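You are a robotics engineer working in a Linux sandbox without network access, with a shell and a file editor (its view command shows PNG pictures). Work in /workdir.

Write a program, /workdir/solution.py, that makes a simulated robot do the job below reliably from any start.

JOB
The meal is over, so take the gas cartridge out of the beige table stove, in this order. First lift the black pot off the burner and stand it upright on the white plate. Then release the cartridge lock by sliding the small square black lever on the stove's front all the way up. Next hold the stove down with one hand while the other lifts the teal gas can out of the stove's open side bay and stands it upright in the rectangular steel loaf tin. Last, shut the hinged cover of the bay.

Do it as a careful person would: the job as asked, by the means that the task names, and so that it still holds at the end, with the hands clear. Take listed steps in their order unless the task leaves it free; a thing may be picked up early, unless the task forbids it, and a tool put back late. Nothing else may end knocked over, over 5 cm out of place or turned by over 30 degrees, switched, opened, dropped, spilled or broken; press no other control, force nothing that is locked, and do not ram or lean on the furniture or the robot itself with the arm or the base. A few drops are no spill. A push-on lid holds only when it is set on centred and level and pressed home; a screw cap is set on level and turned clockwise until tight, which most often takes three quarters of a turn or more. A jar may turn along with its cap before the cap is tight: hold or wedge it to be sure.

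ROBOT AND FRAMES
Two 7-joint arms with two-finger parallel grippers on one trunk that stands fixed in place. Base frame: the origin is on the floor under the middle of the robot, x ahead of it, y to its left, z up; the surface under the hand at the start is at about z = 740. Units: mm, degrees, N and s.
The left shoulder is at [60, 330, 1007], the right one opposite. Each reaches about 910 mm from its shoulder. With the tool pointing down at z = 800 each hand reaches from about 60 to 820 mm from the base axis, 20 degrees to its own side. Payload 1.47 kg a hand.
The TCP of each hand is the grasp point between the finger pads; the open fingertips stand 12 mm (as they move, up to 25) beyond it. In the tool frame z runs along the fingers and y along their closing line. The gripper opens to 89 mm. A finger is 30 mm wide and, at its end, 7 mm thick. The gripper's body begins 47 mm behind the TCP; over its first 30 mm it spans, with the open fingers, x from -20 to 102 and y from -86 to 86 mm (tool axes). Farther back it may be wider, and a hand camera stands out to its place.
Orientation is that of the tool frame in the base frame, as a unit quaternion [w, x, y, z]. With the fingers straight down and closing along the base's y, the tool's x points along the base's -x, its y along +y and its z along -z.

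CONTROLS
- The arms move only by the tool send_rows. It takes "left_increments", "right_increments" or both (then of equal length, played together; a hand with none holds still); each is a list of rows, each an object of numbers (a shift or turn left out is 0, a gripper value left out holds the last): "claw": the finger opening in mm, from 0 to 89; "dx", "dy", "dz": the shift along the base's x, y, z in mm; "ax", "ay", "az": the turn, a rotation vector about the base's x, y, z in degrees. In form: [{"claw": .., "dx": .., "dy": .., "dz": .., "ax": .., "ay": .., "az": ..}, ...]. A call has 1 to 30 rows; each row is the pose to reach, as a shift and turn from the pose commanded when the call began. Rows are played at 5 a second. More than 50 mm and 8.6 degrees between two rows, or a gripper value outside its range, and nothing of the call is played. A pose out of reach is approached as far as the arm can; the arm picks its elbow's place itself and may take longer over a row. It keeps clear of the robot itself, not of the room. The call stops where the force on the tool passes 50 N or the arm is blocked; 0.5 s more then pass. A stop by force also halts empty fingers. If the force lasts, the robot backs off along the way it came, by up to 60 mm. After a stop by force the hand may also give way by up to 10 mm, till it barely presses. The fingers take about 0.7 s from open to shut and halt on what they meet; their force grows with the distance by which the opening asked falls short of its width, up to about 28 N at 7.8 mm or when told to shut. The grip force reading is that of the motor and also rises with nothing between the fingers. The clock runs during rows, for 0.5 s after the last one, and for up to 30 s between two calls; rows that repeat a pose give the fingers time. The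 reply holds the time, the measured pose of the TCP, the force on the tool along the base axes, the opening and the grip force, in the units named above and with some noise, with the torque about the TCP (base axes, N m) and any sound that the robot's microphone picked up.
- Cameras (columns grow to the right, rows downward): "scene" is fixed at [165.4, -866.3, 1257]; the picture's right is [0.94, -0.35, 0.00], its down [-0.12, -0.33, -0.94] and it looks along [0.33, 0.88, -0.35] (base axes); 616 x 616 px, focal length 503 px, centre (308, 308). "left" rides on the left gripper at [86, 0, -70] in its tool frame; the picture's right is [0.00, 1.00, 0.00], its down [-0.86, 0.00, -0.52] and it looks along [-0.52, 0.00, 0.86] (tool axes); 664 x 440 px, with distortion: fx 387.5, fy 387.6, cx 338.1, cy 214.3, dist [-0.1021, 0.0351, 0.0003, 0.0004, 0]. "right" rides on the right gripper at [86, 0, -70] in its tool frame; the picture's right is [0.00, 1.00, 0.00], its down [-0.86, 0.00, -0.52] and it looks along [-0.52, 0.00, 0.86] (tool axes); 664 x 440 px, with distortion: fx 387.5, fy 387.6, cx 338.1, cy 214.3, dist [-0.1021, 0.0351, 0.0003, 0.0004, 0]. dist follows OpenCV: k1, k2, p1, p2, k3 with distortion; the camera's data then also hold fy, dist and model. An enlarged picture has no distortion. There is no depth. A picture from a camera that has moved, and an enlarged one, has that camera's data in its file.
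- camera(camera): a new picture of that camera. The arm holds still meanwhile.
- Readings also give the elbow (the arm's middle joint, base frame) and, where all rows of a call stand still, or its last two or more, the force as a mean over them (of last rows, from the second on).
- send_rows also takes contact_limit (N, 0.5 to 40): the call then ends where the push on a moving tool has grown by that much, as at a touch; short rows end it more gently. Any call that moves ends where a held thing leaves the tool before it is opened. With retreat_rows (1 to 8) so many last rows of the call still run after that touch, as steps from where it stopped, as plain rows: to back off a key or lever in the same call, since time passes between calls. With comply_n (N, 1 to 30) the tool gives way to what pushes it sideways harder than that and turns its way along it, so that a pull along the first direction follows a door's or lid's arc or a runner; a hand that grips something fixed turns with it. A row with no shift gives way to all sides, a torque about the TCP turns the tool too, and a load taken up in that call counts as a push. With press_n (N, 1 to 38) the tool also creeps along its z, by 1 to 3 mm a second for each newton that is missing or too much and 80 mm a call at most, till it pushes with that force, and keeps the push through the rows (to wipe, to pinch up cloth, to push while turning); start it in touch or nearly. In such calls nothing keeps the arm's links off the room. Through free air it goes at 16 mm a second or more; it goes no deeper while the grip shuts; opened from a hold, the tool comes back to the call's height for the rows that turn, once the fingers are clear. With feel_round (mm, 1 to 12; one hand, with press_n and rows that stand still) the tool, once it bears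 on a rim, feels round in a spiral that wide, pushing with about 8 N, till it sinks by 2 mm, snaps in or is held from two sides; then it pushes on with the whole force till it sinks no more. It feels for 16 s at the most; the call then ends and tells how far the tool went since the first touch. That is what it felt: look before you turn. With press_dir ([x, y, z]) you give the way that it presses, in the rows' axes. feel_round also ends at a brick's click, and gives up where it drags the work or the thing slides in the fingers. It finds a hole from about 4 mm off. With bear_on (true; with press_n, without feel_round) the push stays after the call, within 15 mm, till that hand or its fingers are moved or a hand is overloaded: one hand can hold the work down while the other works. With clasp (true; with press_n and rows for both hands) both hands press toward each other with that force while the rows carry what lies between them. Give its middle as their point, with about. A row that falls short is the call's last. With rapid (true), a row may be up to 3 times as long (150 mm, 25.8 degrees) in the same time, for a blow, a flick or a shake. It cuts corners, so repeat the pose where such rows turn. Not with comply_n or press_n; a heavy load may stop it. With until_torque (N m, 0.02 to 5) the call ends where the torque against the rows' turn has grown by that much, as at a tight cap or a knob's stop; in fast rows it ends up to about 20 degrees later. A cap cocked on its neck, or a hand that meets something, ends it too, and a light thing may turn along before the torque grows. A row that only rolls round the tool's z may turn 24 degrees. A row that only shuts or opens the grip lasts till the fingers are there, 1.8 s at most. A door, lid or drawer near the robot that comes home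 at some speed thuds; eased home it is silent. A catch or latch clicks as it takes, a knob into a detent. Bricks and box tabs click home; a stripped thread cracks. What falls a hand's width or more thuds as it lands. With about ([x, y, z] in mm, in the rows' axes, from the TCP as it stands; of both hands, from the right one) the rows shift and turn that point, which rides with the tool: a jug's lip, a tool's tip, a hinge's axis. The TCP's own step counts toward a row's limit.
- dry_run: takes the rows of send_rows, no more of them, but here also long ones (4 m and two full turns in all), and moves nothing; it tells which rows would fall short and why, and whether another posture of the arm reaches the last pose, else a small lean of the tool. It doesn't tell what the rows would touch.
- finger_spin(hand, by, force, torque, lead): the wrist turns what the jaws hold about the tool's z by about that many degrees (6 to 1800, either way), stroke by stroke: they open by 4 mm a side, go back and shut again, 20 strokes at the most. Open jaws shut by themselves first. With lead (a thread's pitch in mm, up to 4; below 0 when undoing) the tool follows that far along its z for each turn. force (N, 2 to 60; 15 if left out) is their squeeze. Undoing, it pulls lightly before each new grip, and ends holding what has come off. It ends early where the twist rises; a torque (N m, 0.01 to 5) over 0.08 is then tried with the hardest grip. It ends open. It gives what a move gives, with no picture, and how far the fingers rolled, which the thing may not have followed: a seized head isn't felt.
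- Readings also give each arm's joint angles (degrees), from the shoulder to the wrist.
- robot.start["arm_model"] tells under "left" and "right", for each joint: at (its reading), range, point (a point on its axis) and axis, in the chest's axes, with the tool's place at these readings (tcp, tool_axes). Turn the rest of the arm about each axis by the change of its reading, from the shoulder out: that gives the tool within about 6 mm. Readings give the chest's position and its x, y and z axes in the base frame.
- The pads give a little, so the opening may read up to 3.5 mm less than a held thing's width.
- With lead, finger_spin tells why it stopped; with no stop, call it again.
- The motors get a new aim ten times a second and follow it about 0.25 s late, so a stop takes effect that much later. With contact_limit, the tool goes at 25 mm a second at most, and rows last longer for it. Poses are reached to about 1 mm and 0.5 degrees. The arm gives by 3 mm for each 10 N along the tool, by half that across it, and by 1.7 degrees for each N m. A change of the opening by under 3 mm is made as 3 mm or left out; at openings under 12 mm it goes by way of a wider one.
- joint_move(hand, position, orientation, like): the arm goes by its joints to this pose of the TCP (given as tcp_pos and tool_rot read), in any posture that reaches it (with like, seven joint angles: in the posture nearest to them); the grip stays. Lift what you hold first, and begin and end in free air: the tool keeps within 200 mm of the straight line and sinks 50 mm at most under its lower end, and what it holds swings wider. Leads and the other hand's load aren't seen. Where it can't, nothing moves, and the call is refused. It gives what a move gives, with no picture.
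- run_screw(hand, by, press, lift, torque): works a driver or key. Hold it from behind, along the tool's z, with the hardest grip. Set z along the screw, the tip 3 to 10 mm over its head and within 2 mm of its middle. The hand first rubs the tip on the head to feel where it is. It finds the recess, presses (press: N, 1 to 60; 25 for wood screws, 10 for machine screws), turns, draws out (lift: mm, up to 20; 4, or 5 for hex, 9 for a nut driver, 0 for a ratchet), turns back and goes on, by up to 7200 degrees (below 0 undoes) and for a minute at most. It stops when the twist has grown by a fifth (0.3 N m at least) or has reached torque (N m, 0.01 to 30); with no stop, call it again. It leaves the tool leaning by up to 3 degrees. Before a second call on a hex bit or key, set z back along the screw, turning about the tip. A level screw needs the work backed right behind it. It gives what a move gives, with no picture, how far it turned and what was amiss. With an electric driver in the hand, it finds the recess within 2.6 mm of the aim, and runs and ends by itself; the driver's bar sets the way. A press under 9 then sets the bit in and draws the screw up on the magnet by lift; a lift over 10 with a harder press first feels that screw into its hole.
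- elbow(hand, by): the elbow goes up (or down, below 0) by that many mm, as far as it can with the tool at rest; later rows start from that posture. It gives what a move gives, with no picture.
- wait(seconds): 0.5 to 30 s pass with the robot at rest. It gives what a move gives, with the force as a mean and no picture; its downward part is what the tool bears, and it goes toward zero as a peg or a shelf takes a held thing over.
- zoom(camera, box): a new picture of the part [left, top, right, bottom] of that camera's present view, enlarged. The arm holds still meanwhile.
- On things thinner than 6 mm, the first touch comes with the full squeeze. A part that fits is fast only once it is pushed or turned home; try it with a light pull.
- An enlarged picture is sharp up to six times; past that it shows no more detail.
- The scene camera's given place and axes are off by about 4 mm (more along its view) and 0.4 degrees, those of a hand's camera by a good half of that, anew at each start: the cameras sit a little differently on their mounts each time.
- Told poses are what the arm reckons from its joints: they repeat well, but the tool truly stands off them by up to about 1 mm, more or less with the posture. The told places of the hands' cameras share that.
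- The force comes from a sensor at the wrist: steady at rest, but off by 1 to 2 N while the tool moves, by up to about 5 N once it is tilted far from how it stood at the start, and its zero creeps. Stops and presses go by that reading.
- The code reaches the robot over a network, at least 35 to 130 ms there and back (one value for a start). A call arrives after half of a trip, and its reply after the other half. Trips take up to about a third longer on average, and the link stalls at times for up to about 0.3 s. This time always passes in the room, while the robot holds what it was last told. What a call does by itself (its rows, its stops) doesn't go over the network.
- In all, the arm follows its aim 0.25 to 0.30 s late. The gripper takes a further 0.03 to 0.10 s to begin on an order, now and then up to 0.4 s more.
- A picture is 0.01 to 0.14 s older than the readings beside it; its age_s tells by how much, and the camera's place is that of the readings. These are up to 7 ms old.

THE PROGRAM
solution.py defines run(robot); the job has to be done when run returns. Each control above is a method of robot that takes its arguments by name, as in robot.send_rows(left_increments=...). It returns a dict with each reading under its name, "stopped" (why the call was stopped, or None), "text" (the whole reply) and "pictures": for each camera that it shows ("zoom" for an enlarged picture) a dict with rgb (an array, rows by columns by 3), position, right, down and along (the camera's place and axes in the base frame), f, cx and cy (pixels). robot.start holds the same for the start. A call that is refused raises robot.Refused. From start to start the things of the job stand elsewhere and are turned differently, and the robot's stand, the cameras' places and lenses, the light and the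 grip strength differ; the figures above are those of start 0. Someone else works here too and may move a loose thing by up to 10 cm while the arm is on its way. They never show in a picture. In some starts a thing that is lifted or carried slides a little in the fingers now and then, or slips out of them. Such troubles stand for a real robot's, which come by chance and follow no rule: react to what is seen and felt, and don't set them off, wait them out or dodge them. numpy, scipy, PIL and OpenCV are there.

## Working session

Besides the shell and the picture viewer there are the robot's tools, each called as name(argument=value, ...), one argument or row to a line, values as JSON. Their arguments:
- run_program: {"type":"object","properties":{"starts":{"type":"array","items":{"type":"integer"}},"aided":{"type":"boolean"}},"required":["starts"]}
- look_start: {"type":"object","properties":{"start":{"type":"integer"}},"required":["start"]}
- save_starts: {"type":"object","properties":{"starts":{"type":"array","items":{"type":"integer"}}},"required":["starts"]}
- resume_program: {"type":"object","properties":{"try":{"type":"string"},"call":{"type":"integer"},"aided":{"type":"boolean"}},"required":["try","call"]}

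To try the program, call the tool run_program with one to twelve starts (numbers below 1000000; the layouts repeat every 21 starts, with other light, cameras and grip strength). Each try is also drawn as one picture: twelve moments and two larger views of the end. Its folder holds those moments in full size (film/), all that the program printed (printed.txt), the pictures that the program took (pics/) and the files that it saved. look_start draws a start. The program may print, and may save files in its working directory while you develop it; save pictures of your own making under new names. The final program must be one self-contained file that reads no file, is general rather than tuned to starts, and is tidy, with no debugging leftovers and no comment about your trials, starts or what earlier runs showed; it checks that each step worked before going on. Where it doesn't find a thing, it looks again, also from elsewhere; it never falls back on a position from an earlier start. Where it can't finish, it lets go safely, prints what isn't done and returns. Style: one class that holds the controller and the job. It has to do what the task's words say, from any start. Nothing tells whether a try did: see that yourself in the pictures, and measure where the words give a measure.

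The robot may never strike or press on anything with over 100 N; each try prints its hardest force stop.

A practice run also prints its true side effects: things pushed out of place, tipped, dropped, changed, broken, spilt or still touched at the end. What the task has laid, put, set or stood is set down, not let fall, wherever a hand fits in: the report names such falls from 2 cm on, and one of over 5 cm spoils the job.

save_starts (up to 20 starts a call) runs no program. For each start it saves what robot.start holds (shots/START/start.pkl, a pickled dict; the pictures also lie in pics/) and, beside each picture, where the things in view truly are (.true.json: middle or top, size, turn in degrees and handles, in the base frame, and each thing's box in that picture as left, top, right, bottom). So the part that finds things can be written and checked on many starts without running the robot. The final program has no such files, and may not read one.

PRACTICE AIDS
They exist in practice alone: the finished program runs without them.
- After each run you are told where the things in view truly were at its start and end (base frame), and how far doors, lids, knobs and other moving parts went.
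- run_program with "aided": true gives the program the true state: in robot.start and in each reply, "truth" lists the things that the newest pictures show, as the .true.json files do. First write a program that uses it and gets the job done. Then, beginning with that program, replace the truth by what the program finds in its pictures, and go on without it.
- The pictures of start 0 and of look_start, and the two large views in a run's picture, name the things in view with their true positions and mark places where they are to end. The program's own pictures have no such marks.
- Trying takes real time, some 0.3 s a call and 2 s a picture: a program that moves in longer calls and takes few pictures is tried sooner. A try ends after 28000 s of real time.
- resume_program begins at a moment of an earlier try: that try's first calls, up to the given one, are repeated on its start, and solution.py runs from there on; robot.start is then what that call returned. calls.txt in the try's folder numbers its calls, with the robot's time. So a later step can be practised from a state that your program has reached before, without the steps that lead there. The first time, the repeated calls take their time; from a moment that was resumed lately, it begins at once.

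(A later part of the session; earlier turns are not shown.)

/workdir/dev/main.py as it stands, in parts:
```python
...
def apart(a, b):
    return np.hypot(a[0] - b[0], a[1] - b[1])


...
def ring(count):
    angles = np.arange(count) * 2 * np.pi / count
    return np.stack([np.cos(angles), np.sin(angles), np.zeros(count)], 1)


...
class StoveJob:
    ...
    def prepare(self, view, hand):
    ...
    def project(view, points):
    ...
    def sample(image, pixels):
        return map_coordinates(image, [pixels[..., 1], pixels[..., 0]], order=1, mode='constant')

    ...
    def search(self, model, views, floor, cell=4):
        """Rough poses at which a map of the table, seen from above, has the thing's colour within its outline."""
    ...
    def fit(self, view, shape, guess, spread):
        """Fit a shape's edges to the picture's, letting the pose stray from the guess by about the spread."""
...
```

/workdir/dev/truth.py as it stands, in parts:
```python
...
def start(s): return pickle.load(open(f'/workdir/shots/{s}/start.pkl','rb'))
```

```bash
cd /workdir && sed -n 350,745p dev/main.py
```

```text
    def hide_pot(self, view):
        solid = np.vstack([ring(24) * radius + UP * height for radius, height in POT_PROFILE])
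        return self.hide(view, solid @ axes_of(self.pot).T + self.pot[:3])

    # ---------------------------------------------------------------- the stove

    def on_stove(self, x, y, z):
        return self.stove[:3] + yaw(self.stove[5]) @ (x, y, z)

    def look_at_stove(self):
        return self.look_from('right', self.on_stove(-80, -70, 330), pointing(self.stove[5], CAMERA_DOWN_TILT), claw=89)

    def find_stove(self):
        view = self.look_at_stove()
        stove = self.fit_model(view, 'stove', self.stove)
        if stove is None:
            stove = self.find('stove', [view], 'right', self.stove)
        if apart(self.can, self.on_stove(*CAN_SEAT)) < 30:
            self.can[:2] += stove[:2] - self.stove[:2]
        self.stove = stove
        return view

    def hold_stove(self):
        """Press on the stove's front left corner with the shut left fingers and keep the push."""
        spot = self.on_stove(*HOLD_SPOT)
        if np.linalg.norm(self.position('left') - spot) > 10:
            axes = pointing(self.stove[5] - 30, 0)
            self.travel('left', spot + UP * 150, axes, claw=0)
            self.go('left', spot + UP * 35)
            if not self.touch('left', spot - UP * 12, 4):
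                raise RuntimeError('the left hand did not meet the stove')
        for _ in range(3):
            if self.force('left')[2] > 12:
                return
            self.move('left', rest=5, press_n=18, press_dir=[0, 0, -1], bear_on=True)
        raise RuntimeError('the left hand does not press on the stove')

    def cover_is_shut(self, view):
        """Whether the cover's handle is seen where it lies when shut, and the bay's opening is not."""
        handle, bay = (self.fit(view, shape, self.stove, (1.5, 1.5, 1, 0, 0, 0)).quality
                       for shape in (self.handle_shape, self.bay_shape))
        return handle > 0.5 and bay < 0.45

    # ---------------------------------------------------------------- the gas can

    def can_grip(self, back=0):
        axes = pointing(self.can_heading, 50)
        return self.can[:3] + yaw(self.can_heading) @ CAN_GRIP - axes[:, 2] * back, axes

    def find_can(self):
        view = self.look_from('right', *self.can_grip(back=115), claw=85)
        seen = self.fit_model(view, 'can', self.can)
        if seen is None:
            floors = self.table + np.array([0, CAN_SEAT[2], STOVE_TOP])
            seen = self.find('can', [view], 'right', self.can, tuple(floors))
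        self.can = seen

    def pick_can(self):
        """Take the can just under its shoulder and lift it straight up, clear of the open cover."""
        if np.hypot(*self.can[3:5]) > 5:
            raise RuntimeError('the gas can is not upright')
        self.travel('right', *self.can_grip(back=115), claw=85)
        self.go('right', *self.can_grip(back=55))
        for _ in range(2):
            seen = self.fit_model(self.look('right'), 'can', self.can)
            if seen is None:
                raise RuntimeError('the gas can is not in front of the hand')
            self.can = seen
            if self.touch('right', self.can_grip()[0], 3):
                raise RuntimeError('the hand met something on its way to the gas can')
        self.hold_stove()
        self.grasp('right', 'can', self.can[:3] - UP * CAN_SHOULDER, widths=(55, 68), opening=85)
        if self.touch('right', self.position('right') + UP * 30, 12):
            raise RuntimeError('the gas can is stuck')
        self.go('right', self.position('right') + UP * (self.table + CAN_CARRY - self.load_foot('right')[2]), step=20)
        self.measure_load('right', self.look('right'))
        if self.position('right')[2] - self.can_grip()[0][2] > 30:
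            raise RuntimeError('the gas can has slid too far down in the fingers')

    def place_can(self):
        for _ in range(3):
            self.check_tin()
            heading = self.reach_heading('right', self.tin)
            self.carry('right', self.tin[:3] + UP * CAN_CARRY, heading)
            for offset in (0, 4, -4):
                floor = self.tin[:3] + yaw(self.tin[5]) @ (offset, 0, 2)
                self.carry('right', floor + UP * (TIN_RIM + 30), heading)
                self.measure_load('right', self.look('right'))
                self.carry('right', floor + UP * (TIN_RIM + 10), heading)
                if self.lower('right', floor, 4):
                    self.release('right')
                    self.go('right', self.position('right') - self.rotation('right')[:, 2] * 115)
                    return
                self.go('right', self.position('right') + UP * 20)
        raise RuntimeError('the gas can does not go into the tin')

    def find_tin(self):
        """Measure the tin from above, with the arm posed much as it will be to set the can in."""
        for _ in range(3):
            expected = self.tin
            axes = pointing(self.reach_heading('right', self.tin), 42)
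            view = self.look_from('right', self.aim(axes, self.tin[:3] + UP * TIN_RIM, 290), axes, claw=89)
            self.tin = self.find('tin', [view], 'right', self.tin)
            if apart(self.tin, expected) < 25:
                return
        raise RuntimeError('the tin does not stay in its place')

    def check_tin(self):
        """Look past the held can at the tin, and take up its new place if it has been moved."""
        heading = self.reach_heading('right', self.tin)
        self.carry('right', at_height(self.load_foot('right'), self.table + CAN_CARRY), self.heading('right'))
        for back, height in ((225, CAN_CARRY), (310, CAN_CARRY + 30), (150, CAN_CARRY + 30)):
            self.carry('right', self.tin[:3] + yaw(heading) @ (-back, 0, height), heading)
            view = self.look('right')
            self.measure_load('right', view)
            tin = self.locate('tin', [self.hide_can(view)], self.tin)
            if tin is not None:
                if apart(tin, self.tin) > 5 or abs((tin[5] - self.tin[5] + 90) % 180 - 90) > 5:
                    self.tin = tin
                return
        raise RuntimeError('the tin is not in sight')

    def can_in_tin(self):
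        """Whether the can stands upright at the tin's floor, with the tin's rim seen around it."""
        foot = self.can[:3] - axes_of(self.can)[:, 2] * CAN_SHOULDER
        if apart(foot, self.tin) > 60 or np.hypot(*self.can[3:5]) > 5 or abs(foot[2] - self.table - 2) > 8:
            return False
        view = self.look_from('right', *self.can_grip(back=170))
        tin = self.fit_model(self.hide_can(view), 'tin', self.tin)
        if tin is None:
            self.find_tin()
            tin = self.tin
        return np.all(np.abs((foot - tin[:3]) @ yaw(tin[5]))[:2] < np.subtract(TIN_HALF, 22))

    def hide_can(self, view):
        solid = np.vstack([ring(24) * CAN_RADIUS - UP * depth for depth in (0, CAN_SHOULDER)] + [UP * CAN_NOZZLE[1]])
        return self.hide(view, solid @ axes_of(self.can).T + self.can[:3])

    # ---------------------------------------------------------------- holding things

    def grasp(self, hand, name, foot, widths, opening):
        self.move(hand, claw=0, rest=2)
        self.loads[hand] = SimpleNamespace(name=name, widths=widths, opening=opening, source=np.array(foot),
                                           source_heading=self.heading(hand), foot=None, axis=None)
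        self.note_load(hand, foot, UP)
        if not widths[0] < self.width(hand) < widths[1]:
            self.release(hand)
            raise RuntimeError(f'the fingers did not close on the {name}')

    def release(self, hand):
        self.track_load(hand)
        self.move(hand, claw=self.loads.pop(hand).opening, rest=2)

    def note_load(self, hand, foot, axis):
        """Keep where the held thing's foot and axis are in the tool frame."""
        load, axes = self.loads[hand], self.rotation(hand)
        load.foot, load.axis = (foot - self.position(hand)) @ axes, axis @ axes

    def load_foot(self, hand):
        return self.position(hand) + self.rotation(hand) @ self.loads[hand].foot

    def track_load(self, hand):
        """Carry the held thing's pose along with the hand."""
        load = self.loads[hand]
        axis = self.rotation(hand) @ load.axis
        origin = self.load_foot(hand) + axis * self.models[load.name].origin
        setattr(self, load.name, np.r_[origin, np.degrees(np.cross(UP, axis))])
        setattr(self, load.name + '_heading', self.heading(hand))

    def measure_load(self, hand, view):
        """See whether the held thing has slid or tilted in the fingers."""
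        self.track_load(hand)
        name = self.loads[hand].name
        for widen in (1, 2):
            pose = self.fit_model(view, name, getattr(self, name), widen)
            if pose is not None:
                axis = axes_of(pose)[:, 2]
                self.note_load(hand, pose[:3] - axis * self.models[name].origin, axis)
                self.track_load(hand)
                return

    def carry(self, hand, foot, heading):
        """Bring the held thing upright, with its foot to this point and the hand facing this heading."""
        load, axes = self.loads[hand], self.rotation(hand)
        axes = turn(np.degrees(np.cross(axes @ load.axis, UP))) @ axes
        axes = yaw(heading - self.heading(hand, axes)) @ axes
        self.go(hand, foot - axes @ load.foot, axes, step=25)
        if abs(self.state[f'{hand}_joint angles'][2]) > 30 and foot[2] > self.table + 100:
            self.call('elbow', hand=hand, by=200)

    def lower(self, hand, floor, limit):
        """Lower the held thing until it touches; tell whether that was at the floor's height."""
        drop = self.load_foot(hand)[2] - floor[2]
        touched = self.touch(hand, self.position(hand) - UP * (drop + 14), limit)
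        return touched and self.load_foot(hand)[2] - floor[2] < 18

    def withdraw(self):
        """Stand anything still held back where it was taken from, and take both hands up out of the way."""
        for hand in reversed(HANDS):
            for action in (self.put_back, self.park):
                try:
                    action(hand)
                except (RuntimeError, self.robot.Refused):
                    continue

    def put_back(self, hand):
        if hand not in self.loads:
            return
        load = self.loads[hand]
        if apart(self.load_foot(hand), load.source) > 10:
            height = self.table + (POT_CARRY if load.name == 'pot' else CAN_CARRY)
            self.carry(hand, at_height(self.load_foot(hand), height), self.heading(hand))
            self.carry(hand, at_height(load.source, height), load.source_heading)
        if self.load_foot(hand)[2] > load.source[2] + 3:
            self.lower(hand, load.source, 4)
        self.release(hand)
        self.go(hand, self.position(hand) - self.rotation(hand)[:, 2] * 70)

    def park(self, hand):
        if hand not in self.loads:
            side = 300 if hand == 'left' else -300
            self.travel(hand, (400, side, self.table + SURVEY_HEIGHT), pointing(0, CAMERA_DOWN_TILT))

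    # ---------------------------------------------------------------- moving

    def call(self, control, **arguments):
        """Use a control, keep its readings, and notice a held thing that has slipped out."""
        for hand in self.loads:
            self.track_load(hand)
        reply = getattr(self.robot, control)(**arguments)
        self.state.update(reply)
        for hand, load in list(self.loads.items()):
            if self.width(hand) < load.widths[0] - 3 or (
                    'left the tool' in (reply['stopped'] or '') and f'{hand}_increments' in arguments):
                self.track_load(hand)
                del self.loads[hand]
                raise RuntimeError(f'the {load.name} slipped out of the fingers')
        return reply

    def position(self, hand):
        return np.array(self.state[f'{hand}_tcp_pos'], float)

    def rotation(self, hand):
        return Rotation.from_quat(np.roll(self.state[f'{hand}_tool_rot'], -1)).as_matrix()

    def force(self, hand):
        return np.array(self.state[f'{hand}_ft_force'], float)

    def width(self, hand):
        return self.state[f'{hand}_width']

    def heading(self, hand, axes=None):
        return azimuth((self.rotation(hand) if axes is None else axes)[:, 1]) + 90

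    def reach_heading(self, hand, point):
        return azimuth(point[:3] - self.arms[hand].points[0])

    def move(self, hand, position=None, axes=None, claw=None, step=35.0, rest=0, **options):
        """Move along a straight line; return why the move was stopped, or None."""
        for _ in range(5):
            shift = np.zeros(3) if position is None else np.subtract(position, self.position(hand))
            spin = np.zeros(3) if axes is None else self.turn_to(hand, axes)
            count = int(np.ceil(max(1, np.linalg.norm(shift) / step, np.linalg.norm(spin) / 7)))
            sent = min(count, 30 - rest)
            rows = [dict(zip(('dx', 'dy', 'dz', 'ax', 'ay', 'az'), (np.r_[shift, spin] * part / count).tolist()))
                    for part in list(range(1, sent + 1)) + [sent] * rest]
            if claw is not None:
                rows[0]['claw'] = float(claw)
            stopped = self.call('send_rows', **{f'{hand}_increments': rows}, **options)['stopped']
            if stopped or sent == count:
                break
        return stopped

    def turn_to(self, hand, axes):
        return Rotation.from_matrix(axes @ self.rotation(hand).T).as_rotvec(degrees=True)

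    def is_at(self, hand, position, axes, tolerance):
        return (np.linalg.norm(self.position(hand) - position) < tolerance
                and (axes is None or np.linalg.norm(self.turn_to(hand, axes)) < tolerance / 2))

    def go(self, hand, position, axes=None, **options):
        """A straight move through free air, which has to arrive."""
        for _ in range(2):
            if self.move(hand, position, axes, **options):
                raise RuntimeError(f'the {hand} hand was stopped on its way')
            if self.is_at(hand, position, axes, 7):
                return
        raise RuntimeError(f'the {hand} hand cannot reach its goal')

    def touch(self, hand, position, limit, step=35.0):
        """Move slowly toward a point; tell whether the hand met something on the way."""
        if self.move(hand, position, step=step, contact_limit=limit):
            return True
        if not self.is_at(hand, position, None, 7):
            raise RuntimeError(f'the {hand} hand cannot reach its goal')
        return False

    def travel(self, hand, position, axes, claw=None):
        """Take an empty hand up into free air, across in the elbow-up posture, and down to a pose."""
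        position, safe = np.array(position, float), self.table + FREE_AIR
        if self.is_at(hand, position, axes, 90) and self.position(hand)[2] > self.table + 200:
            if not self.is_at(hand, position, axes, 8) or (claw is not None and abs(claw - self.width(hand)) > 5):
                self.go(hand, position, axes, claw=claw)
            return
        if self.position(hand)[2] < safe - 10:
            inward = yaw(self.reach_heading(hand, self.position(hand))) @ (-1, 0, 0)
            stretch = max(apart(self.position(hand), self.arms[hand].points[0]) - 740, 0)
            self.go(hand, at_height(self.position(hand) + inward * stretch, safe))
        above = at_height(position, max(position[2], safe))
        joints, miss = self.posture(hand, above, axes)
        if miss > 20:
            raise RuntimeError(f'the {hand} hand cannot reach its goal')
        orientation = np.roll(Rotation.from_matrix(axes).as_quat(), 1)
        try:
            self.call('joint_move', hand=hand, position=above.tolist(), orientation=orientation.tolist(),
                      like=joints.tolist())
        except self.robot.Refused:
            self.go(hand, above, axes)
        if not self.is_at(hand, position, axes, 5) or (claw is not None and abs(claw - self.width(hand)) > 5):
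            self.go(hand, position, axes, claw=claw)

    def read_arm(self, hand):
        model = self.state['arm_model'][hand]
        axes, origin = np.array(self.state['chest axes']), np.array(self.state['chest position'])
        return SimpleNamespace(
            zero=np.array(model['at']), limits=np.array(model['range']),
            axes=np.array([unit(axis) for axis in model['axis']]) @ axes,
            points=np.array(model['point']) @ axes + origin,
            tcp=np.array(model['tcp']) @ axes + origin, tool=(np.array(model['tool_axes']) @ axes).T)

    def kinematics(self, hand, joints):
        """The TCP, the tool's axes and the Jacobian at these joint angles."""
        arm = self.arms[hand]
        rotation, shift, axes, points = np.eye(3), np.zeros(3), [], []
        for joint, axis, point in zip(turn(arm.axes * (joints - arm.zero)[:, None]), arm.axes, arm.points):
            axes.append(rotation @ axis)
            points.append(rotation @ point + shift)
            shift = shift + rotation @ (point - joint @ point)
            rotation = rotation @ joint
        tcp = rotation @ arm.tcp + shift
        return tcp, rotation @ arm.tool, np.vstack([np.cross(axes, tcp - points).T, np.transpose(axes) * 300])

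    def posture(self, hand, position, axes):
        """Elbow-up joint angles with little roll in upper arm and forearm, and by how much they miss the pose."""
        arm = self.arms[hand]
        swing = azimuth(position - axes[:, 2] * 246 - arm.points[0]) * arm.axes[0][2]
        dislike = np.array([0, 0, 1, 0, 0.25, 0, 0.1])
        found = []
        for roll, bend in ((0, 45), (0, -25), (60, 40), (-60, 40)):
            joints = np.array([swing, 0, 0, 120, roll, bend, 0], float)
            for pull in [100] * 45 + [0] * 15:
                tcp, tool, jacobian = self.kinematics(hand, joints)
                error = np.r_[position - tcp, Rotation.from_matrix(axes @ tool.T).as_rotvec() * 300]
                change = np.linalg.solve(jacobian.T @ jacobian + np.diag(pull * dislike + 400),
                                         jacobian.T @ error - pull * dislike * np.radians(joints))
                change *= 0.3 / max(np.abs(change).max(), 0.3)
                joints = np.clip(joints + np.degrees(change), arm.limits[:, 0] + 5, arm.limits[:, 1] - 5)
            miss = np.linalg.norm(error)
            found.append((2 * miss + dislike @ np.radians(joints) ** 2 + 0.15 * (joints[5] < 0), joints, miss))
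        return min(found, key=lambda entry: entry[0])[1:]

    # ---------------------------------------------------------------- pictures

    @staticmethod
    def aim(axes, target, distance):
        """Where the TCP has to be for the camera to look at the target from this distance."""
        return target - axes @ (CAMERA_ALONG * distance + CAMERA_AT)

    def look_from(self, hand, position, axes, claw=None):
        self.travel(hand, position, axes, claw)
        return self.look(hand)

    def looks_from(self, hand, targets, axes, distance):
        """Views of those of the targets that the hand can get to."""
        views = []
        for target in targets:
            try:
                views.append(self.look_from(hand, self.aim(axes, target, distance), axes, claw=89))
            except RuntimeError:
                continue
        return views

    def look(self, hand):
        """A picture from the settled hand, with its colour maps and the fingers masked out."""
        self.call('wait', seconds=0.5)
        view = self.remount(self.call('camera', camera=hand)['pictures'][hand], self.mounts[hand])
        return self.prepare(view, hand)

    def prepare(self, view, hand):
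        rgb = cv2.GaussianBlur(view['rgb'].astype(np.float32), (0, 0), 0.8)
        red, green, blue = np.moveaxis(np.log(rgb + 15), -1, 0)
        light, warm = np.log(rgb.mean(-1) + 25), 1.5 * red - green - 0.5 * blue
        view = dict(view, hand=hand, light=light, warm=warm, free=np.pad(np.ones_like(light[6:, 6:]), 3))
        width = self.width(hand)
        tip = 14 + (89 - width) * 0.16
        for part in (((15, 0, tip), (15, 9, tip), (15, 0, -30), (15, 18, -30)),
```

```bash
cd /workdir && cat dev/dbg.py; echo ------; cat dev/faults.py; echo -----; cat dev/sum.py; ls dev runs | head -150
```

```text
class Debug(StoveJob):
    NAMES={'stove':'table gas stove','pot':'earthenware pot','plate':'lunch plate','tin':'steel loaf tin','can':'butane can'}
    def __init__(s,robot):
        s.f=open('log.txt','w',buffering=1); s.truth={}; s.n=0; s.k=0; s.views=[]
        super().__init__(robot); s.note(robot.start)
    def log(s,*a): print(*a,file=s.f)
    def note(s,r):
        tr=r.get('truth') or []
        if isinstance(tr,dict): tr=tr.get('things',[])
        for t in tr: s.truth[t['name']]=t
    def call(s,control,**k):
        import sys
        chain=[]; f=sys._getframe(1)
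        while f and f.f_code.co_name not in('wrapped','run'): chain.append(f.f_code.co_name); f=f.f_back
        tag=control[0]+':'+'>'.join(c for c in chain[::-1] if c not in('move','call','<lambda>','look_from'))
        s.n+=1
        try: return super().call(control,**k)
        except s.robot.Refused as e: s.log('  REFUSED',tag,e); raise
        finally:
            l=s.state; s.note(l)
            if control not in('wait','camera'):
                h=k.get('hand') or ('left' if 'left_increments' in k else 'right')
                snd=[x for x in l['text'].split('\n') if x.startswith('heard')]
                s.log('%3d %5.1f'%(s.n,l['t']),tag,h[0].upper(),l[h+'_tcp_pos'],'F',l[h+'_ft_force'],'w',l[h+'_width'],'q',np.round(l[h+'_joint angles']).astype(int).tolist(),'STOP '+l['stopped'][:70] if l['stopped'] else '',*snd)
    def look(s,hand):
        import pickle
        v=super().look(hand); s.k+=1; v['id']=s.k
        pickle.dump(dict({k:x for k,x in v.items() if k not in('light','warm','white','dark','grey','china','free')},truth=dict(s.truth),state={k:x for k,x in s.state.items() if k not in('pictures','truth','arm_model')}),open('v%02d.pkl'%s.k,'wb'))
        return v
    def fit(s,view,shape,guess,spread):
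        r=super().fit(view,shape,guess,spread); name=shape.__name__[:-6]; p=r.pose; e=''
        t=view.setdefault('truth',dict(s.truth)).get(s.NAMES.get(name))
        if t:
            c=p[:3]+axes_of(p)[:,2]*{'stove':54,'pot':39,'plate':11,'tin':30,'can':-69.3}[name]
            e='ERR %s tilt %s'%((c-t['centre']).round(1),t['tilt'])+(' dyaw %.1f'%((p[5]-t['yaw']+45)%90-45) if name in('tin','stove') else '')
        if r.quality>0: s.log('      fit v%s'%view.get('id'),name,p.round(1),'moved %.1f'%np.linalg.norm((p-guess)[:3]),'q %.2f'%r.quality,e)
        return r
    def calibrate(s,views):
        super().calibrate(views); t=s.truth.get('table gas stove')
        s.log('      CAL',s.stove.round(1),{h:m.round(1).tolist() for h,m in s.mounts.items()},t and ('ERR',(s.stove[:2]-t['centre'][:2]).round(1)))
    def attempt(s,step,tries):
        def wrapped(n):
            s.log('==',step.__name__,n)
            try: step(n)
            except Exception as e: s.log('!! FAILED',step.__name__,n,repr(e)); print('FAILED',step.__name__,n,e); raise
        return super().attempt(wrapped,tries)


def run(robot):
    np.set_printoptions(suppress=True,linewidth=200)
    Debug(robot).run()
------


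CASES={100:[351.3,152.6],101:[323.1,217.3],102:[275.2,151.7],103:[292.3,102.0],104:[301.9,57.0],105:[280.1,139.7],106:[256.6,191.5],107:[289.1,114.0],108:[297.3,81.7],109:[335.4,192.9],110:[369.4,84.3],111:[341.6,178.4]}
class Faults(Debug):
    def __init__(s,robot):
        super().__init__(robot); p=robot.start['pictures']['left']['position']
        s.case=min(CASES,key=lambda k:apart(CASES[k],p)); s.done=set(); s.watch=0
    def once(s,case,tag=''):
        if s.case==case and tag not in s.done:
            s.done.add(tag); s.log('## FAULT',case,tag); return True
    def grasp(s,hand,*a,**k):
        s.count=-1; super().grasp(hand,*a,**k)
    def call(s,control,**k):
        for hand,plan in (('left',POT),('right',CAN)):
            key=hand+'_increments'
            if key in k and hand in s.loads and s.case in plan:
                s.count+=1; idx,frac=plan[s.case]
                if s.count==idx and s.once(s.case,hand):
                    rows=k[key]; n=max(1,int(round(len(rows)*frac))); rows=[dict(r) for r in rows[:n]]
                    w=s.width(hand)+(25 if hand=='left' else 8)
                    if frac>=1: rows+=[dict(rows[-1]),dict(rows[-1],claw=w)]
                    else: rows[-1]['claw']=w
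                    rows+=[dict(rows[-1])]*3
                    s.robot.send_rows(**{key:rows}); s.robot.wait(seconds=1)
                    return super().call('send_rows',**{key:[{'claw':0}]*4})
        return super().call(control,**k)
    def grasp0(s): pass
POT={100:(1,.3),101:(1,.55),102:(1,.4),103:(1,1),104:(1,.7),107:(1,.5)}
CAN={100:(1,.5),101:(1,1),102:(3,.3),103:(3,.6),104:(3,1),105:(4,.3),106:(4,.7),107:(4,1),108:(5,1),109:(3,.45),110:(3,.8),111:(4,.85)}


def run(robot):
    np.set_printoptions(suppress=True,linewidth=200)
    Faults(robot).run()
-----
import sys,re,glob,numpy as np
for d in sorted(sum([glob.glob(a) for a in sys.argv[1:]],[]),key=lambda d:int(d.split('start')[1])):
    L=open(d+'/log.txt').read().split('\n'); Q={}; E={}; J=[]; notes=[]
    for l in L:
        m=re.match(r'\s+fit v\S+ (\w+) \[.*\] moved ([\d.]+) q ([\d.]+)(?: ERR \[(.*?)\])?',l)
        if m:
            Q.setdefault(m[1],[]).append(float(m[3]))
            if m[4]: E.setdefault(m[1],[]).append(np.hypot(*np.array(m[4].split(),float)[:2]))
        m=re.search(r' q \[(.*?)\]',l)
        if m: J.append([int(x) for x in m[1].split(',')])
        if 'FAILED' in l or 'REFUSED' in l: notes.append(l.strip()[:150])
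        if 'heard' in l and 'shut_cover' not in l: notes.append('SOUND '+l[:70])
    J=np.array(J)
    print(d.split('/')[-1],' '.join('%s %.2f'%(k[:5],min(v))+('(%.1f)'%max(E[k]) if k in E else '') for k,v in Q.items()),'q1',abs(J[:,0]).max(),'q3',abs(J[:,2]).max(),'el',sum(' e:' in l for l in L))
    for n in notes: print('     ',n)
dev:
all.txt
base.py
c2.py
col.py
dbg.py
e1.py
e2.py
e3.py
e4.py
ev.py
eyes.py
faults.py
h.png
m.png
main.py
main_011.py
meas.py
meas2.py
mont.py
mounts.pkl
scene0.png
scene1.png
slide.py
sum.py
t0.png
t1.png
t1.py
t2.png
t2.py
t3.png
t3.py
t4.py
t5.py
t6.py
t7.py
t8.py
t9.py
truth.py

runs:
003_start1
004_start1
005_start0
006_start0
007_start0
007_start11
007_start13
007_start2
007_start6
007_start7
008_start12
008_start13
008_start15
008_start16
008_start18
008_start3
008_start4
008_start5
008_start7
008_start8
009_start1
009_start9
010_start1
010_start10
010_start11
010_start14
010_start17
010_start19
010_start2
010_start20
011_start100
011_start101
011_start102
011_start103
011_start104
011_start105
011_start106
011_start107
011_start108
011_start109
011_start110
011_start111
012_start110
013_start100
013_start101
013_start102
013_start103
013_start104
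013_start105
013_start106
013_start107
013_start108
013_start109
013_start110
013_start111
014_start110
015_start101
015_start102
015_start104
015_start105
015_start106
015_start108
015_start109
016_start100
016_start101
016_start102
016_start103
016_start104
016_start105
016_start106
016_start107
016_start108
016_start109
016_start110
016_start111
```

```bash
cd /workdir && grep -h "hold_stove" runs/016_start10[0-5]/log.txt | cut -c1-230 | head -40; echo; grep -h "hold_stove" runs/011_start10[0-3]/log.txt | cut -c1-230 | head -24; grep -n "def hold_stove" -A18 dev/main_011.py
```

```text
 97 144.3 j:move_can>hold_stove>travel L [343.4, 221.2, 1031.0] F [0.2, 0.2, -0.1] w 34.7 q [21, -35, 0, 138, 0, 77, -9] 
 98 145.3 s:move_can>hold_stove>travel>go L [343.2, 221.2, 993.9] F [0.0, 0.2, -0.4] w 0.0 q [21, -34, 0, 143, 0, 71, -9] 
 99 146.7 s:move_can>hold_stove>go L [342.6, 220.4, 880.5] F [0.1, 0.1, -0.2] w 0.0 q [21, -26, 0, 157, 1, 50, -9] 
100 149.2 s:move_can>hold_stove>touch L [344.0, 220.6, 844.1] F [0.3, 0.0, 0.6] w 0.0 q [21, -20, 0, 160, 1, 41, -9] STOP stopped in row 2 (left hand): the force on the tool changed by as much
101 151.0 s:move_can>hold_stove L [344.1, 220.5, 844.1] F [-7.9, 3.5, 17.7] w 0.0 q [21, -20, 0, 160, 1, 41, -9] 
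124 185.7 j:move_can>hold_stove>travel L [342.8, 220.3, 1030.2] F [0.1, 0.1, -0.2] w 0.0 q [21, -35, 0, 138, 0, 77, -9] 
125 186.7 s:move_can>hold_stove>travel>go L [343.9, 221.5, 995.8] F [-0.1, 0.2, 0.2] w 0.0 q [21, -34, 0, 143, 0, 71, -8] 
126 188.1 s:move_can>hold_stove>go L [343.4, 221.0, 880.0] F [0.4, 0.0, -0.2] w 0.0 q [20, -26, 1, 157, 0, 49, -8] 
127 190.5 s:move_can>hold_stove>touch L [343.0, 221.0, 844.2] F [-0.2, 0.6, 0.8] w 0.0 q [20, -21, 1, 160, 0, 41, -8] STOP stopped in row 2 (left hand): the force on the tool changed by as much
128 192.4 s:move_can>hold_stove L [343.1, 221.0, 844.2] F [-8.5, 4.3, 18.2] w 0.0 q [20, -21, 1, 160, 0, 41, -8] 
145 213.3 j:move_can>hold_stove>travel L [343.4, 220.4, 1030.3] F [0.0, 0.0, -0.2] w 0.0 q [21, -35, 0, 138, 0, 77, -8] 
146 214.3 s:move_can>hold_stove>travel>go L [343.1, 221.3, 994.7] F [-0.5, 0.3, 0.3] w 0.0 q [21, -34, 0, 143, 0, 71, -9] 
147 215.7 s:move_can>hold_stove>go L [343.2, 220.9, 880.3] F [0.0, 0.0, -0.3] w 0.0 q [21, -26, 0, 157, 0, 49, -9] 
148 218.2 s:move_can>hold_stove>touch L [343.9, 221.3, 844.3] F [0.2, 0.2, 0.4] w 0.0 q [21, -21, 0, 160, 0, 41, -9] STOP stopped in row 2 (left hand): the force on the tool changed by as much
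149 220.0 s:move_can>hold_stove L [344.2, 221.1, 844.3] F [-7.1, 3.6, 17.5] w 0.0 q [21, -20, 0, 160, 0, 41, -9] 
171 249.7 j:move_can>hold_stove>travel L [343.1, 220.6, 1030.7] F [0.1, 0.2, -0.1] w 0.0 q [21, -35, 0, 138, 0, 77, -8] 
172 250.7 s:move_can>hold_stove>travel>go L [343.5, 221.4, 994.7] F [0.3, 0.1, 0.3] w 0.0 q [21, -34, 0, 143, 0, 72, -9] 
173 252.1 s:move_can>hold_stove>go L [343.7, 221.6, 879.4] F [0.2, 0.3, 0.3] w 0.0 q [21, -26, 0, 157, 0, 49, -10] 
174 254.5 s:move_can>hold_stove>touch L [342.9, 221.3, 844.3] F [0.2, 0.6, 0.6] w 0.0 q [21, -21, 0, 160, 1, 41, -10] STOP stopped in row 2 (left hand): the force on the tool changed by as much
175 256.4 s:move_can>hold_stove L [343.0, 221.2, 844.2] F [-8.5, 3.9, 18.0] w 0.0 q [21, -21, 0, 160, 1, 41, -9] 
209 299.1 j:move_can>hold_stove>travel L [343.4, 220.9, 1030.4] F [0.5, 0.4, -0.1] w 0.0 q [21, -35, 0, 138, 0, 77, -9] 
210 300.1 s:move_can>hold_stove>travel>go L [343.8, 220.9, 995.3] F [0.3, 0.1, 0.3] w 0.0 q [21, -34, 0, 143, 0, 71, -9] 
211 301.6 s:move_can>hold_stove>go L [343.1, 221.1, 879.4] F [0.0, 0.2, 0.1] w 0.0 q [21, -26, 0, 157, 1, 49, -9] 
212 303.9 s:move_can>hold_stove>touch L [343.2, 221.1, 844.3] F [0.3, 0.4, 0.1] w 0.0 q [21, -21, 0, 160, 1, 41, -9] STOP stopped in row 2 (left hand): the force on the tool passed its limit a
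213 305.7 s:move_can>hold_stove L [343.5, 221.0, 844.1] F [-8.2, 3.7, 17.5] w 0.0 q [21, -21, 0, 160, 1, 41, -9] 
 99 144.3 j:move_can>hold_stove>travel L [395.5, 172.3, 1028.6] F [0.2, -0.1, 0.4] w 35.0 q [26, -21, 0, 128, 0, 73, -4] 
100 145.3 s:move_can>hold_stove>travel>go L [395.8, 171.0, 991.9] F [0.3, -0.3, 0.0] w 0.0 q [26, -20, 0, 133, 0, 67, -4] 
101 147.6 s:move_can>hold_stove>go L [396.0, 170.5, 877.3] F [0.3, 0.1, -0.1] w 0.0 q [25, -11, 0, 145, 0, 46, -4] 
102 150.0 s:move_can>hold_stove>touch L [395.1, 171.5, 844.3] F [-0.1, 0.4, 1.6] w 0.0 q [25, -7, 0, 147, 0, 40, -4] STOP stopped in row 2 (left hand): the force on the tool changed by as much
103 151.9 s:move_can>hold_stove L [395.3, 171.4, 844.3] F [-7.0, 3.6, 16.8] w 0.0 q [25, -7, 0, 147, 0, 40, -4] 
130 191.2 j:move_can>hold_stove>travel L [395.7, 171.4, 1028.2] F [0.1, -0.1, 0.2] w 0.0 q [26, -21, 0, 128, 0, 73, -4] 
131 193.0 s:move_can>hold_stove>travel>go L [395.7, 171.4, 991.8] F [0.0, 0.0, 0.1] w 0.0 q [26, -20, 0, 133, 0, 67, -4] 
132 194.5 s:move_can>hold_stove>go L [396.5, 171.7, 877.6] F [0.6, -0.6, 0.1] w 0.0 q [25, -11, 0, 145, 0, 46, -4] 
133 196.8 s:move_can>hold_stove>touch L [395.5, 170.6, 844.3] F [0.0, -0.4, 0.8] w 0.0 q [25, -7, 0, 147, 0, 40, -4] STOP stopped in row 2 (left hand): the force on the tool changed by as much
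134 198.7 s:move_can>hold_stove L [395.5, 170.6, 844.3] F [-6.9, 3.0, 16.6] w 0.0 q [25, -7, 0, 147, 0, 40, -4] 
151 221.1 j:move_can>hold_stove>travel L [396.1, 171.6, 1028.1] F [0.1, -0.3, 0.1] w 0.0 q [26, -21, -1, 128, 0, 73, -4] 
152 222.9 s:move_can>hold_stove>travel>go L [395.5, 171.7, 992.3] F [0.1, -0.3, 0.0] w 0.0 q [26, -20, -1, 132, 0, 68, -5] 
153 224.4 s:move_can>hold_stove>go L [397.0, 171.8, 877.8] F [-0.2, -0.3, 0.5] w 0.0 q [26, -11, 0, 144, 0, 47, -5] 
154 226.7 s:move_can>hold_stove>touch L [395.2, 171.7, 844.5] F [-0.4, 0.0, 1.1] w 0.0 q [25, -7, 0, 147, 0, 40, -5] STOP stopped in row 2 (left hand): the force on the tool changed by as much
155 228.6 s:move_can>hold_stove L [395.3, 171.6, 844.4] F [-7.6, 3.7, 16.8] w 0.0 q [25, -7, 0, 147, 0, 40, -5] 

 69 102.3 j:move_can>hold_stove>travel L [333.2, 136.7, 1030.3] F [0.5, 0.1, 0.2] w 34.3 q [36, -28, -1, 133, 0, 75, 1] 
 70 103.4 s:move_can>hold_stove>travel>go L [332.3, 137.4, 993.8] F [0.0, 0.2, 0.0] w 0.0 q [36, -28, -1, 139, 0, 69, 1] 
 71 104.9 s:move_can>hold_stove>go L [333.5, 136.8, 859.3] F [0.0, 0.0, 0.3] w 0.0 q [35, -16, 0, 153, 0, 43, 1] 
 72 106.5 s:move_can>hold_stove>touch L [332.5, 137.3, 844.2] F [0.0, 0.4, 0.8] w 0.0 q [35, -14, 0, 154, 0, 40, 1] STOP stopped in row 1 (left hand): the force on the tool changed by as much
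 73 108.4 s:move_can>hold_stove L [332.7, 137.1, 844.2] F [-6.4, 5.0, 17.0] w 0.0 q [35, -14, 0, 154, 0, 40, 1] 
 70  97.1 j:move_can>hold_stove>travel L [344.6, 221.9, 1030.8] F [0.0, -0.1, 0.1] w 34.7 q [21, -34, 0, 137, 0, 77, -9] 
 71  98.1 s:move_can>hold_stove>travel>go L [344.2, 221.0, 994.7] F [0.2, 0.0, 0.1] w 0.0 q [21, -34, 0, 143, 0, 71, -9] 
 72  99.6 s:move_can>hold_stove>go L [344.8, 221.5, 860.0] F [0.3, 0.0, 0.0] w 0.0 q [21, -23, 0, 158, 0, 45, -9] 
 73 101.2 s:move_can>hold_stove>touch L [345.0, 221.6, 844.2] F [0.2, -0.1, 0.6] w 0.0 q [21, -20, 0, 160, 0, 41, -10] STOP stopped in row 1 (left hand): the force on the tool changed by as much
 74 103.0 s:move_can>hold_stove L [345.0, 221.6, 844.2] F [-7.6, 3.6, 17.9] w 0.0 q [20, -20, 0, 160, 0, 41, -9] 
 70 103.6 j:move_can>hold_stove>travel L [395.4, 171.6, 1028.3] F [0.3, -0.1, -0.5] w 35.3 q [26, -21, -1, 128, 0, 73, -4] 
 71 104.6 s:move_can>hold_stove>travel>go L [395.6, 171.7, 992.5] F [0.0, -0.1, 0.2] w 0.0 q [26, -20, 0, 133, 0, 67, -4] 
 72 106.1 s:move_can>hold_stove>go L [395.5, 172.1, 857.6] F [-0.1, -0.4, 0.0] w 0.0 q [25, -9, 0, 146, 0, 43, -4] 
 73 107.6 s:move_can>hold_stove>touch L [396.0, 171.6, 844.3] F [-0.1, 0.0, 0.8] w 0.0 q [25, -7, 0, 147, 0, 40, -4] STOP stopped in row 1 (left hand): the force on the tool changed by as much
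 74 109.5 s:move_can>hold_stove L [396.1, 171.5, 844.3] F [-6.9, 3.6, 16.5] w 0.0 q [25, -7, 0, 147, 0, 40, -4] 
 68  96.9 j:move_can>hold_stove>travel L [343.5, 157.4, 1030.4] F [0.2, 0.0, 0.1] w 35.1 q [32, -29, 0, 133, 0, 75, -1] 
 69  97.9 s:move_can>hold_stove>travel>go L [344.0, 158.9, 994.4] F [0.3, -0.3, -0.1] w 0.0 q [31, -28, 0, 139, 0, 69, -1] 
 70  99.4 s:move_can>hold_stove>go L [343.7, 158.6, 860.0] F [0.0, 0.0, 0.2] w 0.0 q [31, -17, 0, 154, 0, 43, -2] 
 71 101.1 s:move_can>hold_stove>touch L [344.1, 157.6, 844.3] F [0.0, 0.5, 0.8] w 0.0 q [31, -15, 0, 155, 1, 40, -2] STOP stopped in row 1 (left hand): the force on the tool changed by as much
 72 103.0 s:move_can>hold_stove L [344.3, 157.4, 844.2] F [-6.6, 4.2, 17.6] w 0.0 q [31, -14, 0, 154, 0, 40, -2] 
369:    def hold_stove(self):
370-        """Press on the stove's front left corner with the shut left fingers and keep the push."""
371-        spot = self.on_stove(*HOLD_SPOT)
372-        if np.linalg.norm(self.position('left') - spot) > 10:
373-            axes = pointing(self.stove[5] - 30, 0)
374-            self.travel('left', spot + UP * 150, axes, claw=0)
375-            self.go('left', spot + UP * 15)
376-            if not self.touch('left', spot - UP * 12, 4):
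377-                raise RuntimeError('the left hand did not meet the stove')
378-        for _ in range(3):
379-            if self.force('left')[2] > 12:
380-                return
381-            self.move('left', rest=5, press_n=18, press_dir=[0, 0, -1], bear_on=True)
382-        raise RuntimeError('the left hand does not press on the stove')
383-
384-    def cover_is_shut(self, view):
385-        """Whether the cover's handle is seen where it lies when shut, and the bay's opening is not."""
386-        handle, bay = (self.fit(view, shape, self.stove, (1.5, 1.5, 1, 0, 0, 0)).quality
387-                       for shape in (self.handle_shape, self.bay_shape))
```

```bash
cd /workdir && grep -n -A28 "## FAULT 101 right" runs/016_start101/log.txt | cut -c1-200; ls runs/016_start101 | head -80 | tr '\n' ' '; cat dev/ev.py | head -40
```

```text
111:## FAULT 101 right
112-115 172.7 s:move_can>pick_can>go R [443.1, -13.8, 1076.6] F [1.6, -0.9, 0.3] w 0.0 q [56, -9, 2, 121, -55, 65, 100] 
113-!! FAILED move_can 0 RuntimeError('the can slipped out of the fingers')
114-116 175.5 j:attempt>attempt>withdraw>park>travel R [399.5, -300.0, 1120.8] F [1.0, -0.2, -0.2] w 0.0 q [5, -51, 2, 144, -2, 57, 7] 
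115-117 177.4 s:attempt>attempt>withdraw>park>travel>go L [343.5, 221.7, 1023.8] F [0.1, 0.4, -0.2] w 0.0 q [20, -34, 0, 138, 1, 76, -9] 
116-118 178.2 s:attempt>attempt>withdraw>park>travel>go L [345.1, 220.1, 1030.9] F [0.0, 0.1, -0.2] w 0.0 q [20, -34, 1, 137, 1, 77, -9] 
117-119 179.4 j:attempt>attempt>withdraw>park>travel L [400.3, 299.8, 1120.6] F [0.6, 1.5, -1.1] w 0.0 q [5, -51, 1, 144, -2, 57, 7] 
118-== move_can 1
119-120 181.7 j:move_can>find_stove>look_at_stove>travel R [369.8, 29.4, 1071.3] F [1.2, -0.1, 0.0] w 0.0 q [53, -14, 6, 122, -30, 58, 72] 
120-121 183.1 s:move_can>find_stove>look_at_stove>travel>go R [369.4, 28.7, 1070.4] F [0.9, -0.2, 0.0] w 88.9 q [53, -14, 6, 122, -29, 58, 72] 
121-      fit v25 stove [449.   99.6 740.9   0.    0.    0.3] moved 0.1 q 0.83 ERR [ 0.  -0.4  0.9] tilt 0 dyaw 0.3
122-124 185.7 j:move_can>hold_stove>travel L [342.8, 220.3, 1030.2] F [0.1, 0.1, -0.2] w 0.0 q [21, -35, 0, 138, 0, 77, -9] 
123-125 186.7 s:move_can>hold_stove>travel>go L [343.9, 221.5, 995.8] F [-0.1, 0.2, 0.2] w 0.0 q [21, -34, 0, 143, 0, 71, -8] 
124-126 188.1 s:move_can>hold_stove>go L [343.4, 221.0, 880.0] F [0.4, 0.0, -0.2] w 0.0 q [20, -26, 1, 157, 0, 49, -8] 
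125-127 190.5 s:move_can>hold_stove>touch L [343.0, 221.0, 844.2] F [-0.2, 0.6, 0.8] w 0.0 q [20, -21, 1, 160, 0, 41, -8] STOP stopped in row 2 (left hand): the force on the tool changed by as much
126-128 192.4 s:move_can>hold_stove L [343.1, 221.0, 844.2] F [-8.5, 4.3, 18.2] w 0.0 q [20, -21, 1, 160, 0, 41, -8] 
127-129 193.8 s:move_can>find_can>travel>go R [359.1, 12.6, 1150.5] F [2.0, -0.4, -0.7] w 84.6 q [50, -13, 19, 113, -47, 80, 96] 
128-      fit v26 can [ 453.3   -6.9 1088.9    0.8   -0.5    0. ] moved 10.4 q 0.15 ERR [  1.9   9.  175.6] tilt 0
129-      fit v26 can [689.6 -88.7 903.3   1.    1.2   0. ] moved 5.4 q 0.44 ERR [236.1 -72.5 -10. ] tilt 0
130-      fit v26 can [505.5 186.4 901.5  -0.    0.    0. ] moved 2.3 q 0.15 ERR [ 53.5 201.4 -11.8] tilt 0
131-      fit v26 can [676.5  65.2 897.    0.7  -1.5   0. ] moved 6.1 q 0.36 ERR [226.4  81.  -16.3] tilt 0
132-      fit v26 can [682.1 -87.2 912.7  -0.6   0.2   0. ] moved 3.9 q 0.47 ERR [229.9 -72.8  -0.6] tilt 0
133-      fit v26 can [500.1 179.8 912.8  -0.    0.2   0. ] moved 1.1 q 0.14 ERR [ 47.9 194.7  -0.5] tilt 0
134-      fit v26 can [665.7  64.2 908.4   1.   -1.2   0. ] moved 6.0 q 0.37 ERR [215.2  80.4  -4.9] tilt 0
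135-      fit v26 can [466.1 140.3 982.2  -0.    0.1   0. ] moved 2.6 q 0.14 ERR [ 14.  155.3  68.9] tilt 0
136-      fit v26 can [617.2 -74.8 982.8  -0.2   1.5   0. ] moved 7.5 q 0.38 ERR [163.3 -60.1  69.5] tilt 0
137-      fit v26 can [604.5  53.8 971.6   0.6  -1.9   0. ] moved 17.0 q 0.36 ERR [154.8  69.5  58.3] tilt 0
138-132 197.1 j:move_can>pick_can>travel R [589.6, -57.9, 1030.3] F [1.9, -1.1, -0.2] w 84.6 q [34, 6, 4, 114, -62, 46, 95] 
139-133 198.2 s:move_can>pick_can>travel>go R [589.5, -57.7, 972.1] F [2.0, -0.6, 0.0] w 84.6 q [39, 10, -2, 116, -68, 43, 104] 
calls.txt film film.png log.txt pics printed.txt solution.py v01.pkl v02.pkl v03.pkl v04.pkl v05.pkl v06.pkl v07.pkl v08.pkl v09.pkl v10.pkl v11.pkl v12.pkl v13.pkl v14.pkl v15.pkl v16.pkl v17.pkl v18.pkl v19.pkl v20.pkl v21.pkl v22.pkl v23.pkl v24.pkl v25.pkl v26.pkl v27.pkl v28.pkl v29.pkl v30.pkl v31.pkl v32.pkl v33.pkl v34.pkl v35.pkl v36.pkl v37.pkl v38.pkl v39.pkl v40.pkl v41.pkl v42.pkl v43.pkl v44.pkl v45.pkl v46.pkl v47.pkl import sys,glob,pickle,time; sys.path.insert(0,'dev')
import numpy as np, cv2
import eyes as E
from base import q2R
D=sorted(glob.glob('runs/008_*'))+['runs/007_start%d'%i for i in(0,2,6,11,13)]
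LEFT=('s1l','s2l','pot','potgrip','potheld')
def ld(d,n):
    p=pickle.load(open(f'{d}/{n}.pkl','rb')); h='left' if n in LEFT else 'right'; r=p['reading']
    if n in('over','tinz'): return E.prepare(p)
    return E.prepare(p,np.array(r[h+'_tcp_pos']),q2R(r[h+'_tool_rot']),r[h+'_width'])
def draw(v,shape,pose,crop=True,k=3,dbg=None):
    R,o=E.place(np.array(pose,float)); P,_,_=shape((v['position']-o)@R); uv=E.project(v,P@R.T+o)
    im=v['rgb'][...,::-1].copy(); im[v['free']<.5]//=2
    lo=np.maximum(uv.min(0)-15,0).astype(int) if crop else np.zeros(2,int); hi=np.minimum(uv.max(0)+15,im.shape[1::-1]).astype(int) if crop else np.array(im.shape[1::-1])
    im=cv2.resize(im[lo[1]:hi[1],lo[0]:hi[0]],None,fx=k,fy=k,interpolation=cv2.INTER_CUBIC)
    for p in uv: cv2.circle(im,tuple((((p-lo+.5)*k-.5)*8).astype(int)),10,(255,0,255),-1,cv2.LINE_AA,3)
    return im
def sheet(ims,cols=4,w=470):
    out=[]
    for i in ims:
        s=w/max(i.shape[:2]); i=cv2.resize(i,None,fx=s,fy=s,interpolation=cv2.INTER_AREA); out.append(i)
    H=max(i.shape[0] for i in out); S=np.zeros((H*((len(out)-1)//cols+1),w*cols,3),np.uint8)
    for k,i in enumerate(out): S[k//cols*H:k//cols*H+i.shape[0],k%cols*w:k%cols*w+i.shape[1]]=i[:,:w]
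    cv2.imwrite('dev/m.png',S)
def err(pose,t,dy=0,mod=360): return '%5.1f %5.1f %5.1f'%(pose[0]-t['centre'][0],pose[1]-t['centre'][1],(pose[5]-t['yaw']-dy+mod/2)%mod-mod/2)
import os
M=pickle.load(open('dev/mounts.pkl','rb'))
def ldc(d,n): return E.remount(ld(d,n),M[d][0 if n in LEFT else 1])
```

```bash
cd /workdir && python3 - <<'E'
import pickle,cv2,numpy as np
ims=[]
for d,ks in (('runs/016_start101',(25,26)),('runs/016_start102',None)):
    if ks is None:
        import re
        L=open(d+'/log.txt').read(); i=L.index('## FAULT 102 right'); ks=sorted(set(int(x) for x in re.findall(r'fit v(\d+)',L[i:])))[:2]
    for k in ks:
        v=pickle.load(open(f'{d}/v{k:02d}.pkl','rb')); ims.append(v['rgb'][...,::-1])
cv2.imwrite('dev/m.png',np.vstack([np.hstack(ims[:2]),np.hstack(ims[2:])]))
E
```

```text
(no output)
```

View /workdir/dev/m.png

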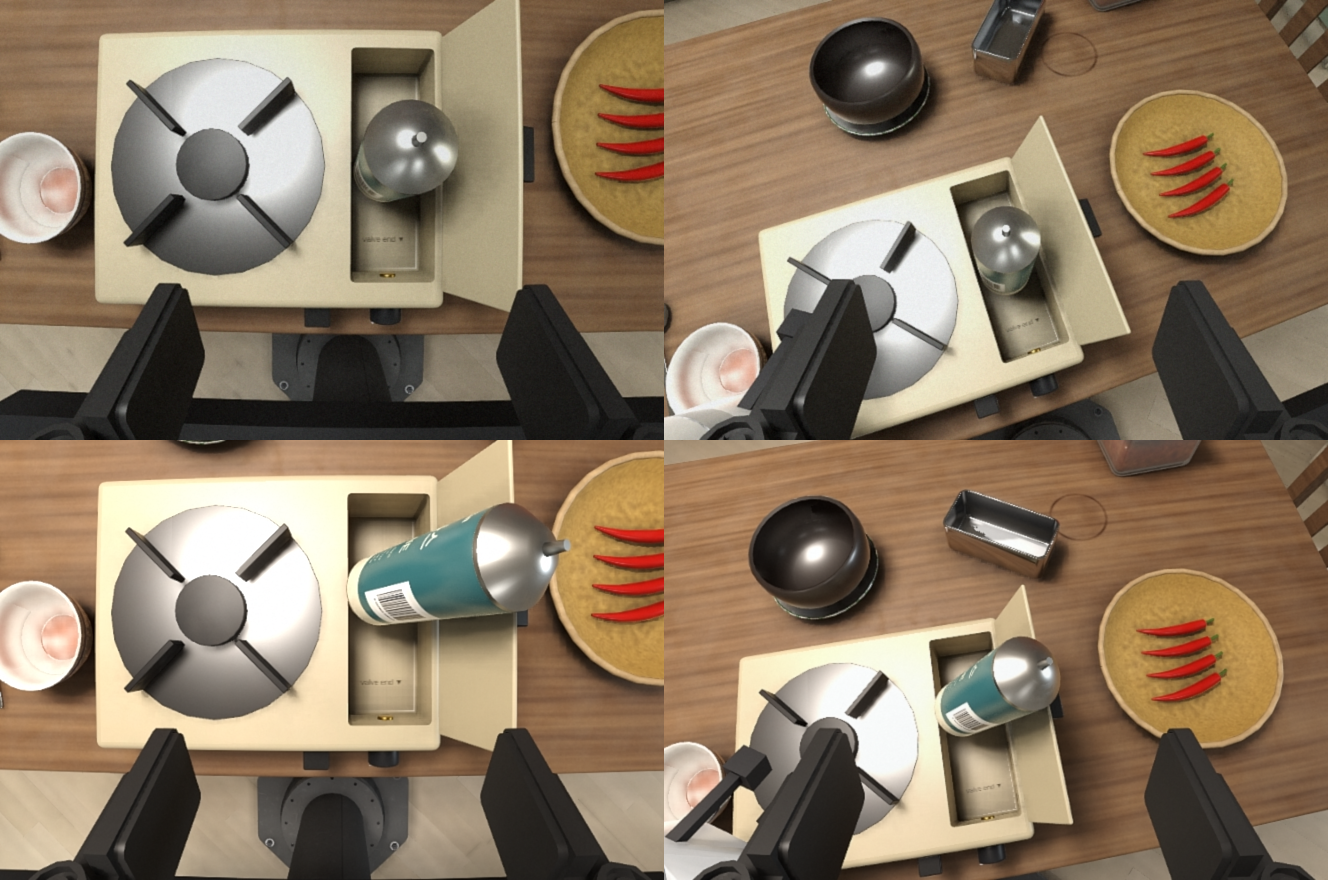

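```bash
cd /workdir && cat > dev/off.py <<'E'
import sys,glob,pickle,importlib.util,numpy as np,cv2
from types import SimpleNamespace
def module(path='dev/main.py'):
    sp=importlib.util.spec_from_file_location('m',path); m=importlib.util.module_from_spec(sp); sp.loader.exec_module(m); return m
START=pickle.load(open(sorted(glob.glob('shots/*/start.pkl'))[0],'rb'))
def job(M):
    return M.StoveJob(SimpleNamespace(start=START))
def load(J,path):
    v=pickle.load(open(path,'rb')); J.state.update(v['state']); return J.prepare(v,v['hand'])
E
cat > dev/t10.py <<'E'
import sys; sys.path.insert(0,'dev')
from off import *
from multiprocessing import Pool
M=module(); J=job(M)
def one(p):
    v=pickle.load(open(p,'rb')); t=v['truth'].get('butane can')
    if not t or t['tilt']>2: return
    c=np.array(t['centre'],float); sh=c+[0,0,69.3]; foot=sh[2]-161.3
    if foot>760 or np.linalg.norm(sh-v['position'])<230: return
    px=J.project(v,sh)
    if not(40<px[0]<624 and 40<px[1]<400): return
    v=load(J,p)
    if J.sample(v['free'],J.project(v,sh+M.ring(24)*32)).mean()<.9: return
    q=J.fit(v,J.can_shape,np.r_[sh,0,0,0],J.models['can'].spread).quality
    out=[p,q,np.linalg.norm(sh-v['position'])]
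    teal=np.clip((-v['warm']-.35)/.2,0,1)
    v['a']=v['grey']; v['b']=v['grey']-4*teal; v['c']=np.minimum(v['grey'],-v['white'])-4*teal;v['d']=v['grey']-7*teal
    for col in 'abcd':
        m=SimpleNamespace(**vars(J.models['can'])); m.colour=col
        G=J.search(m,[v],foot); out.append(min([M.apart(g,sh) for g in G],default=999))
    return out
if __name__=='__main__':
    P=sorted(glob.glob('runs/01[356]_*/v*.pkl'))[::2]
    with Pool() as pool: R=[r for r in pool.map(one,P,8) if r]
    pickle.dump(R,open('/tmp/R.pkl','wb'))
    A=np.array([r[1:] for r in R]); print(len(A),'q pct',np.percentile(A[:,0],[1,5,25,50]).round(2))
    for i,c in enumerate('abcd'): print(c,[(A[:,2+i]<d).mean().round(2) for d in(8,14,25)])
E
nproc; time python3 dev/t10.py
```

```text
2
125 q pct [0.4  0.42 0.58 0.7 ]
a [np.float64(0.47), np.float64(0.57), np.float64(0.66)]
b [np.float64(0.58), np.float64(0.65), np.float64(0.72)]
c [np.float64(0.25), np.float64(0.4), np.float64(0.51)]
d [np.float64(0.61), np.float64(0.69), np.float64(0.76)]
real	0m9.222s
user	0m15.998s
sys	0m1.555s
```

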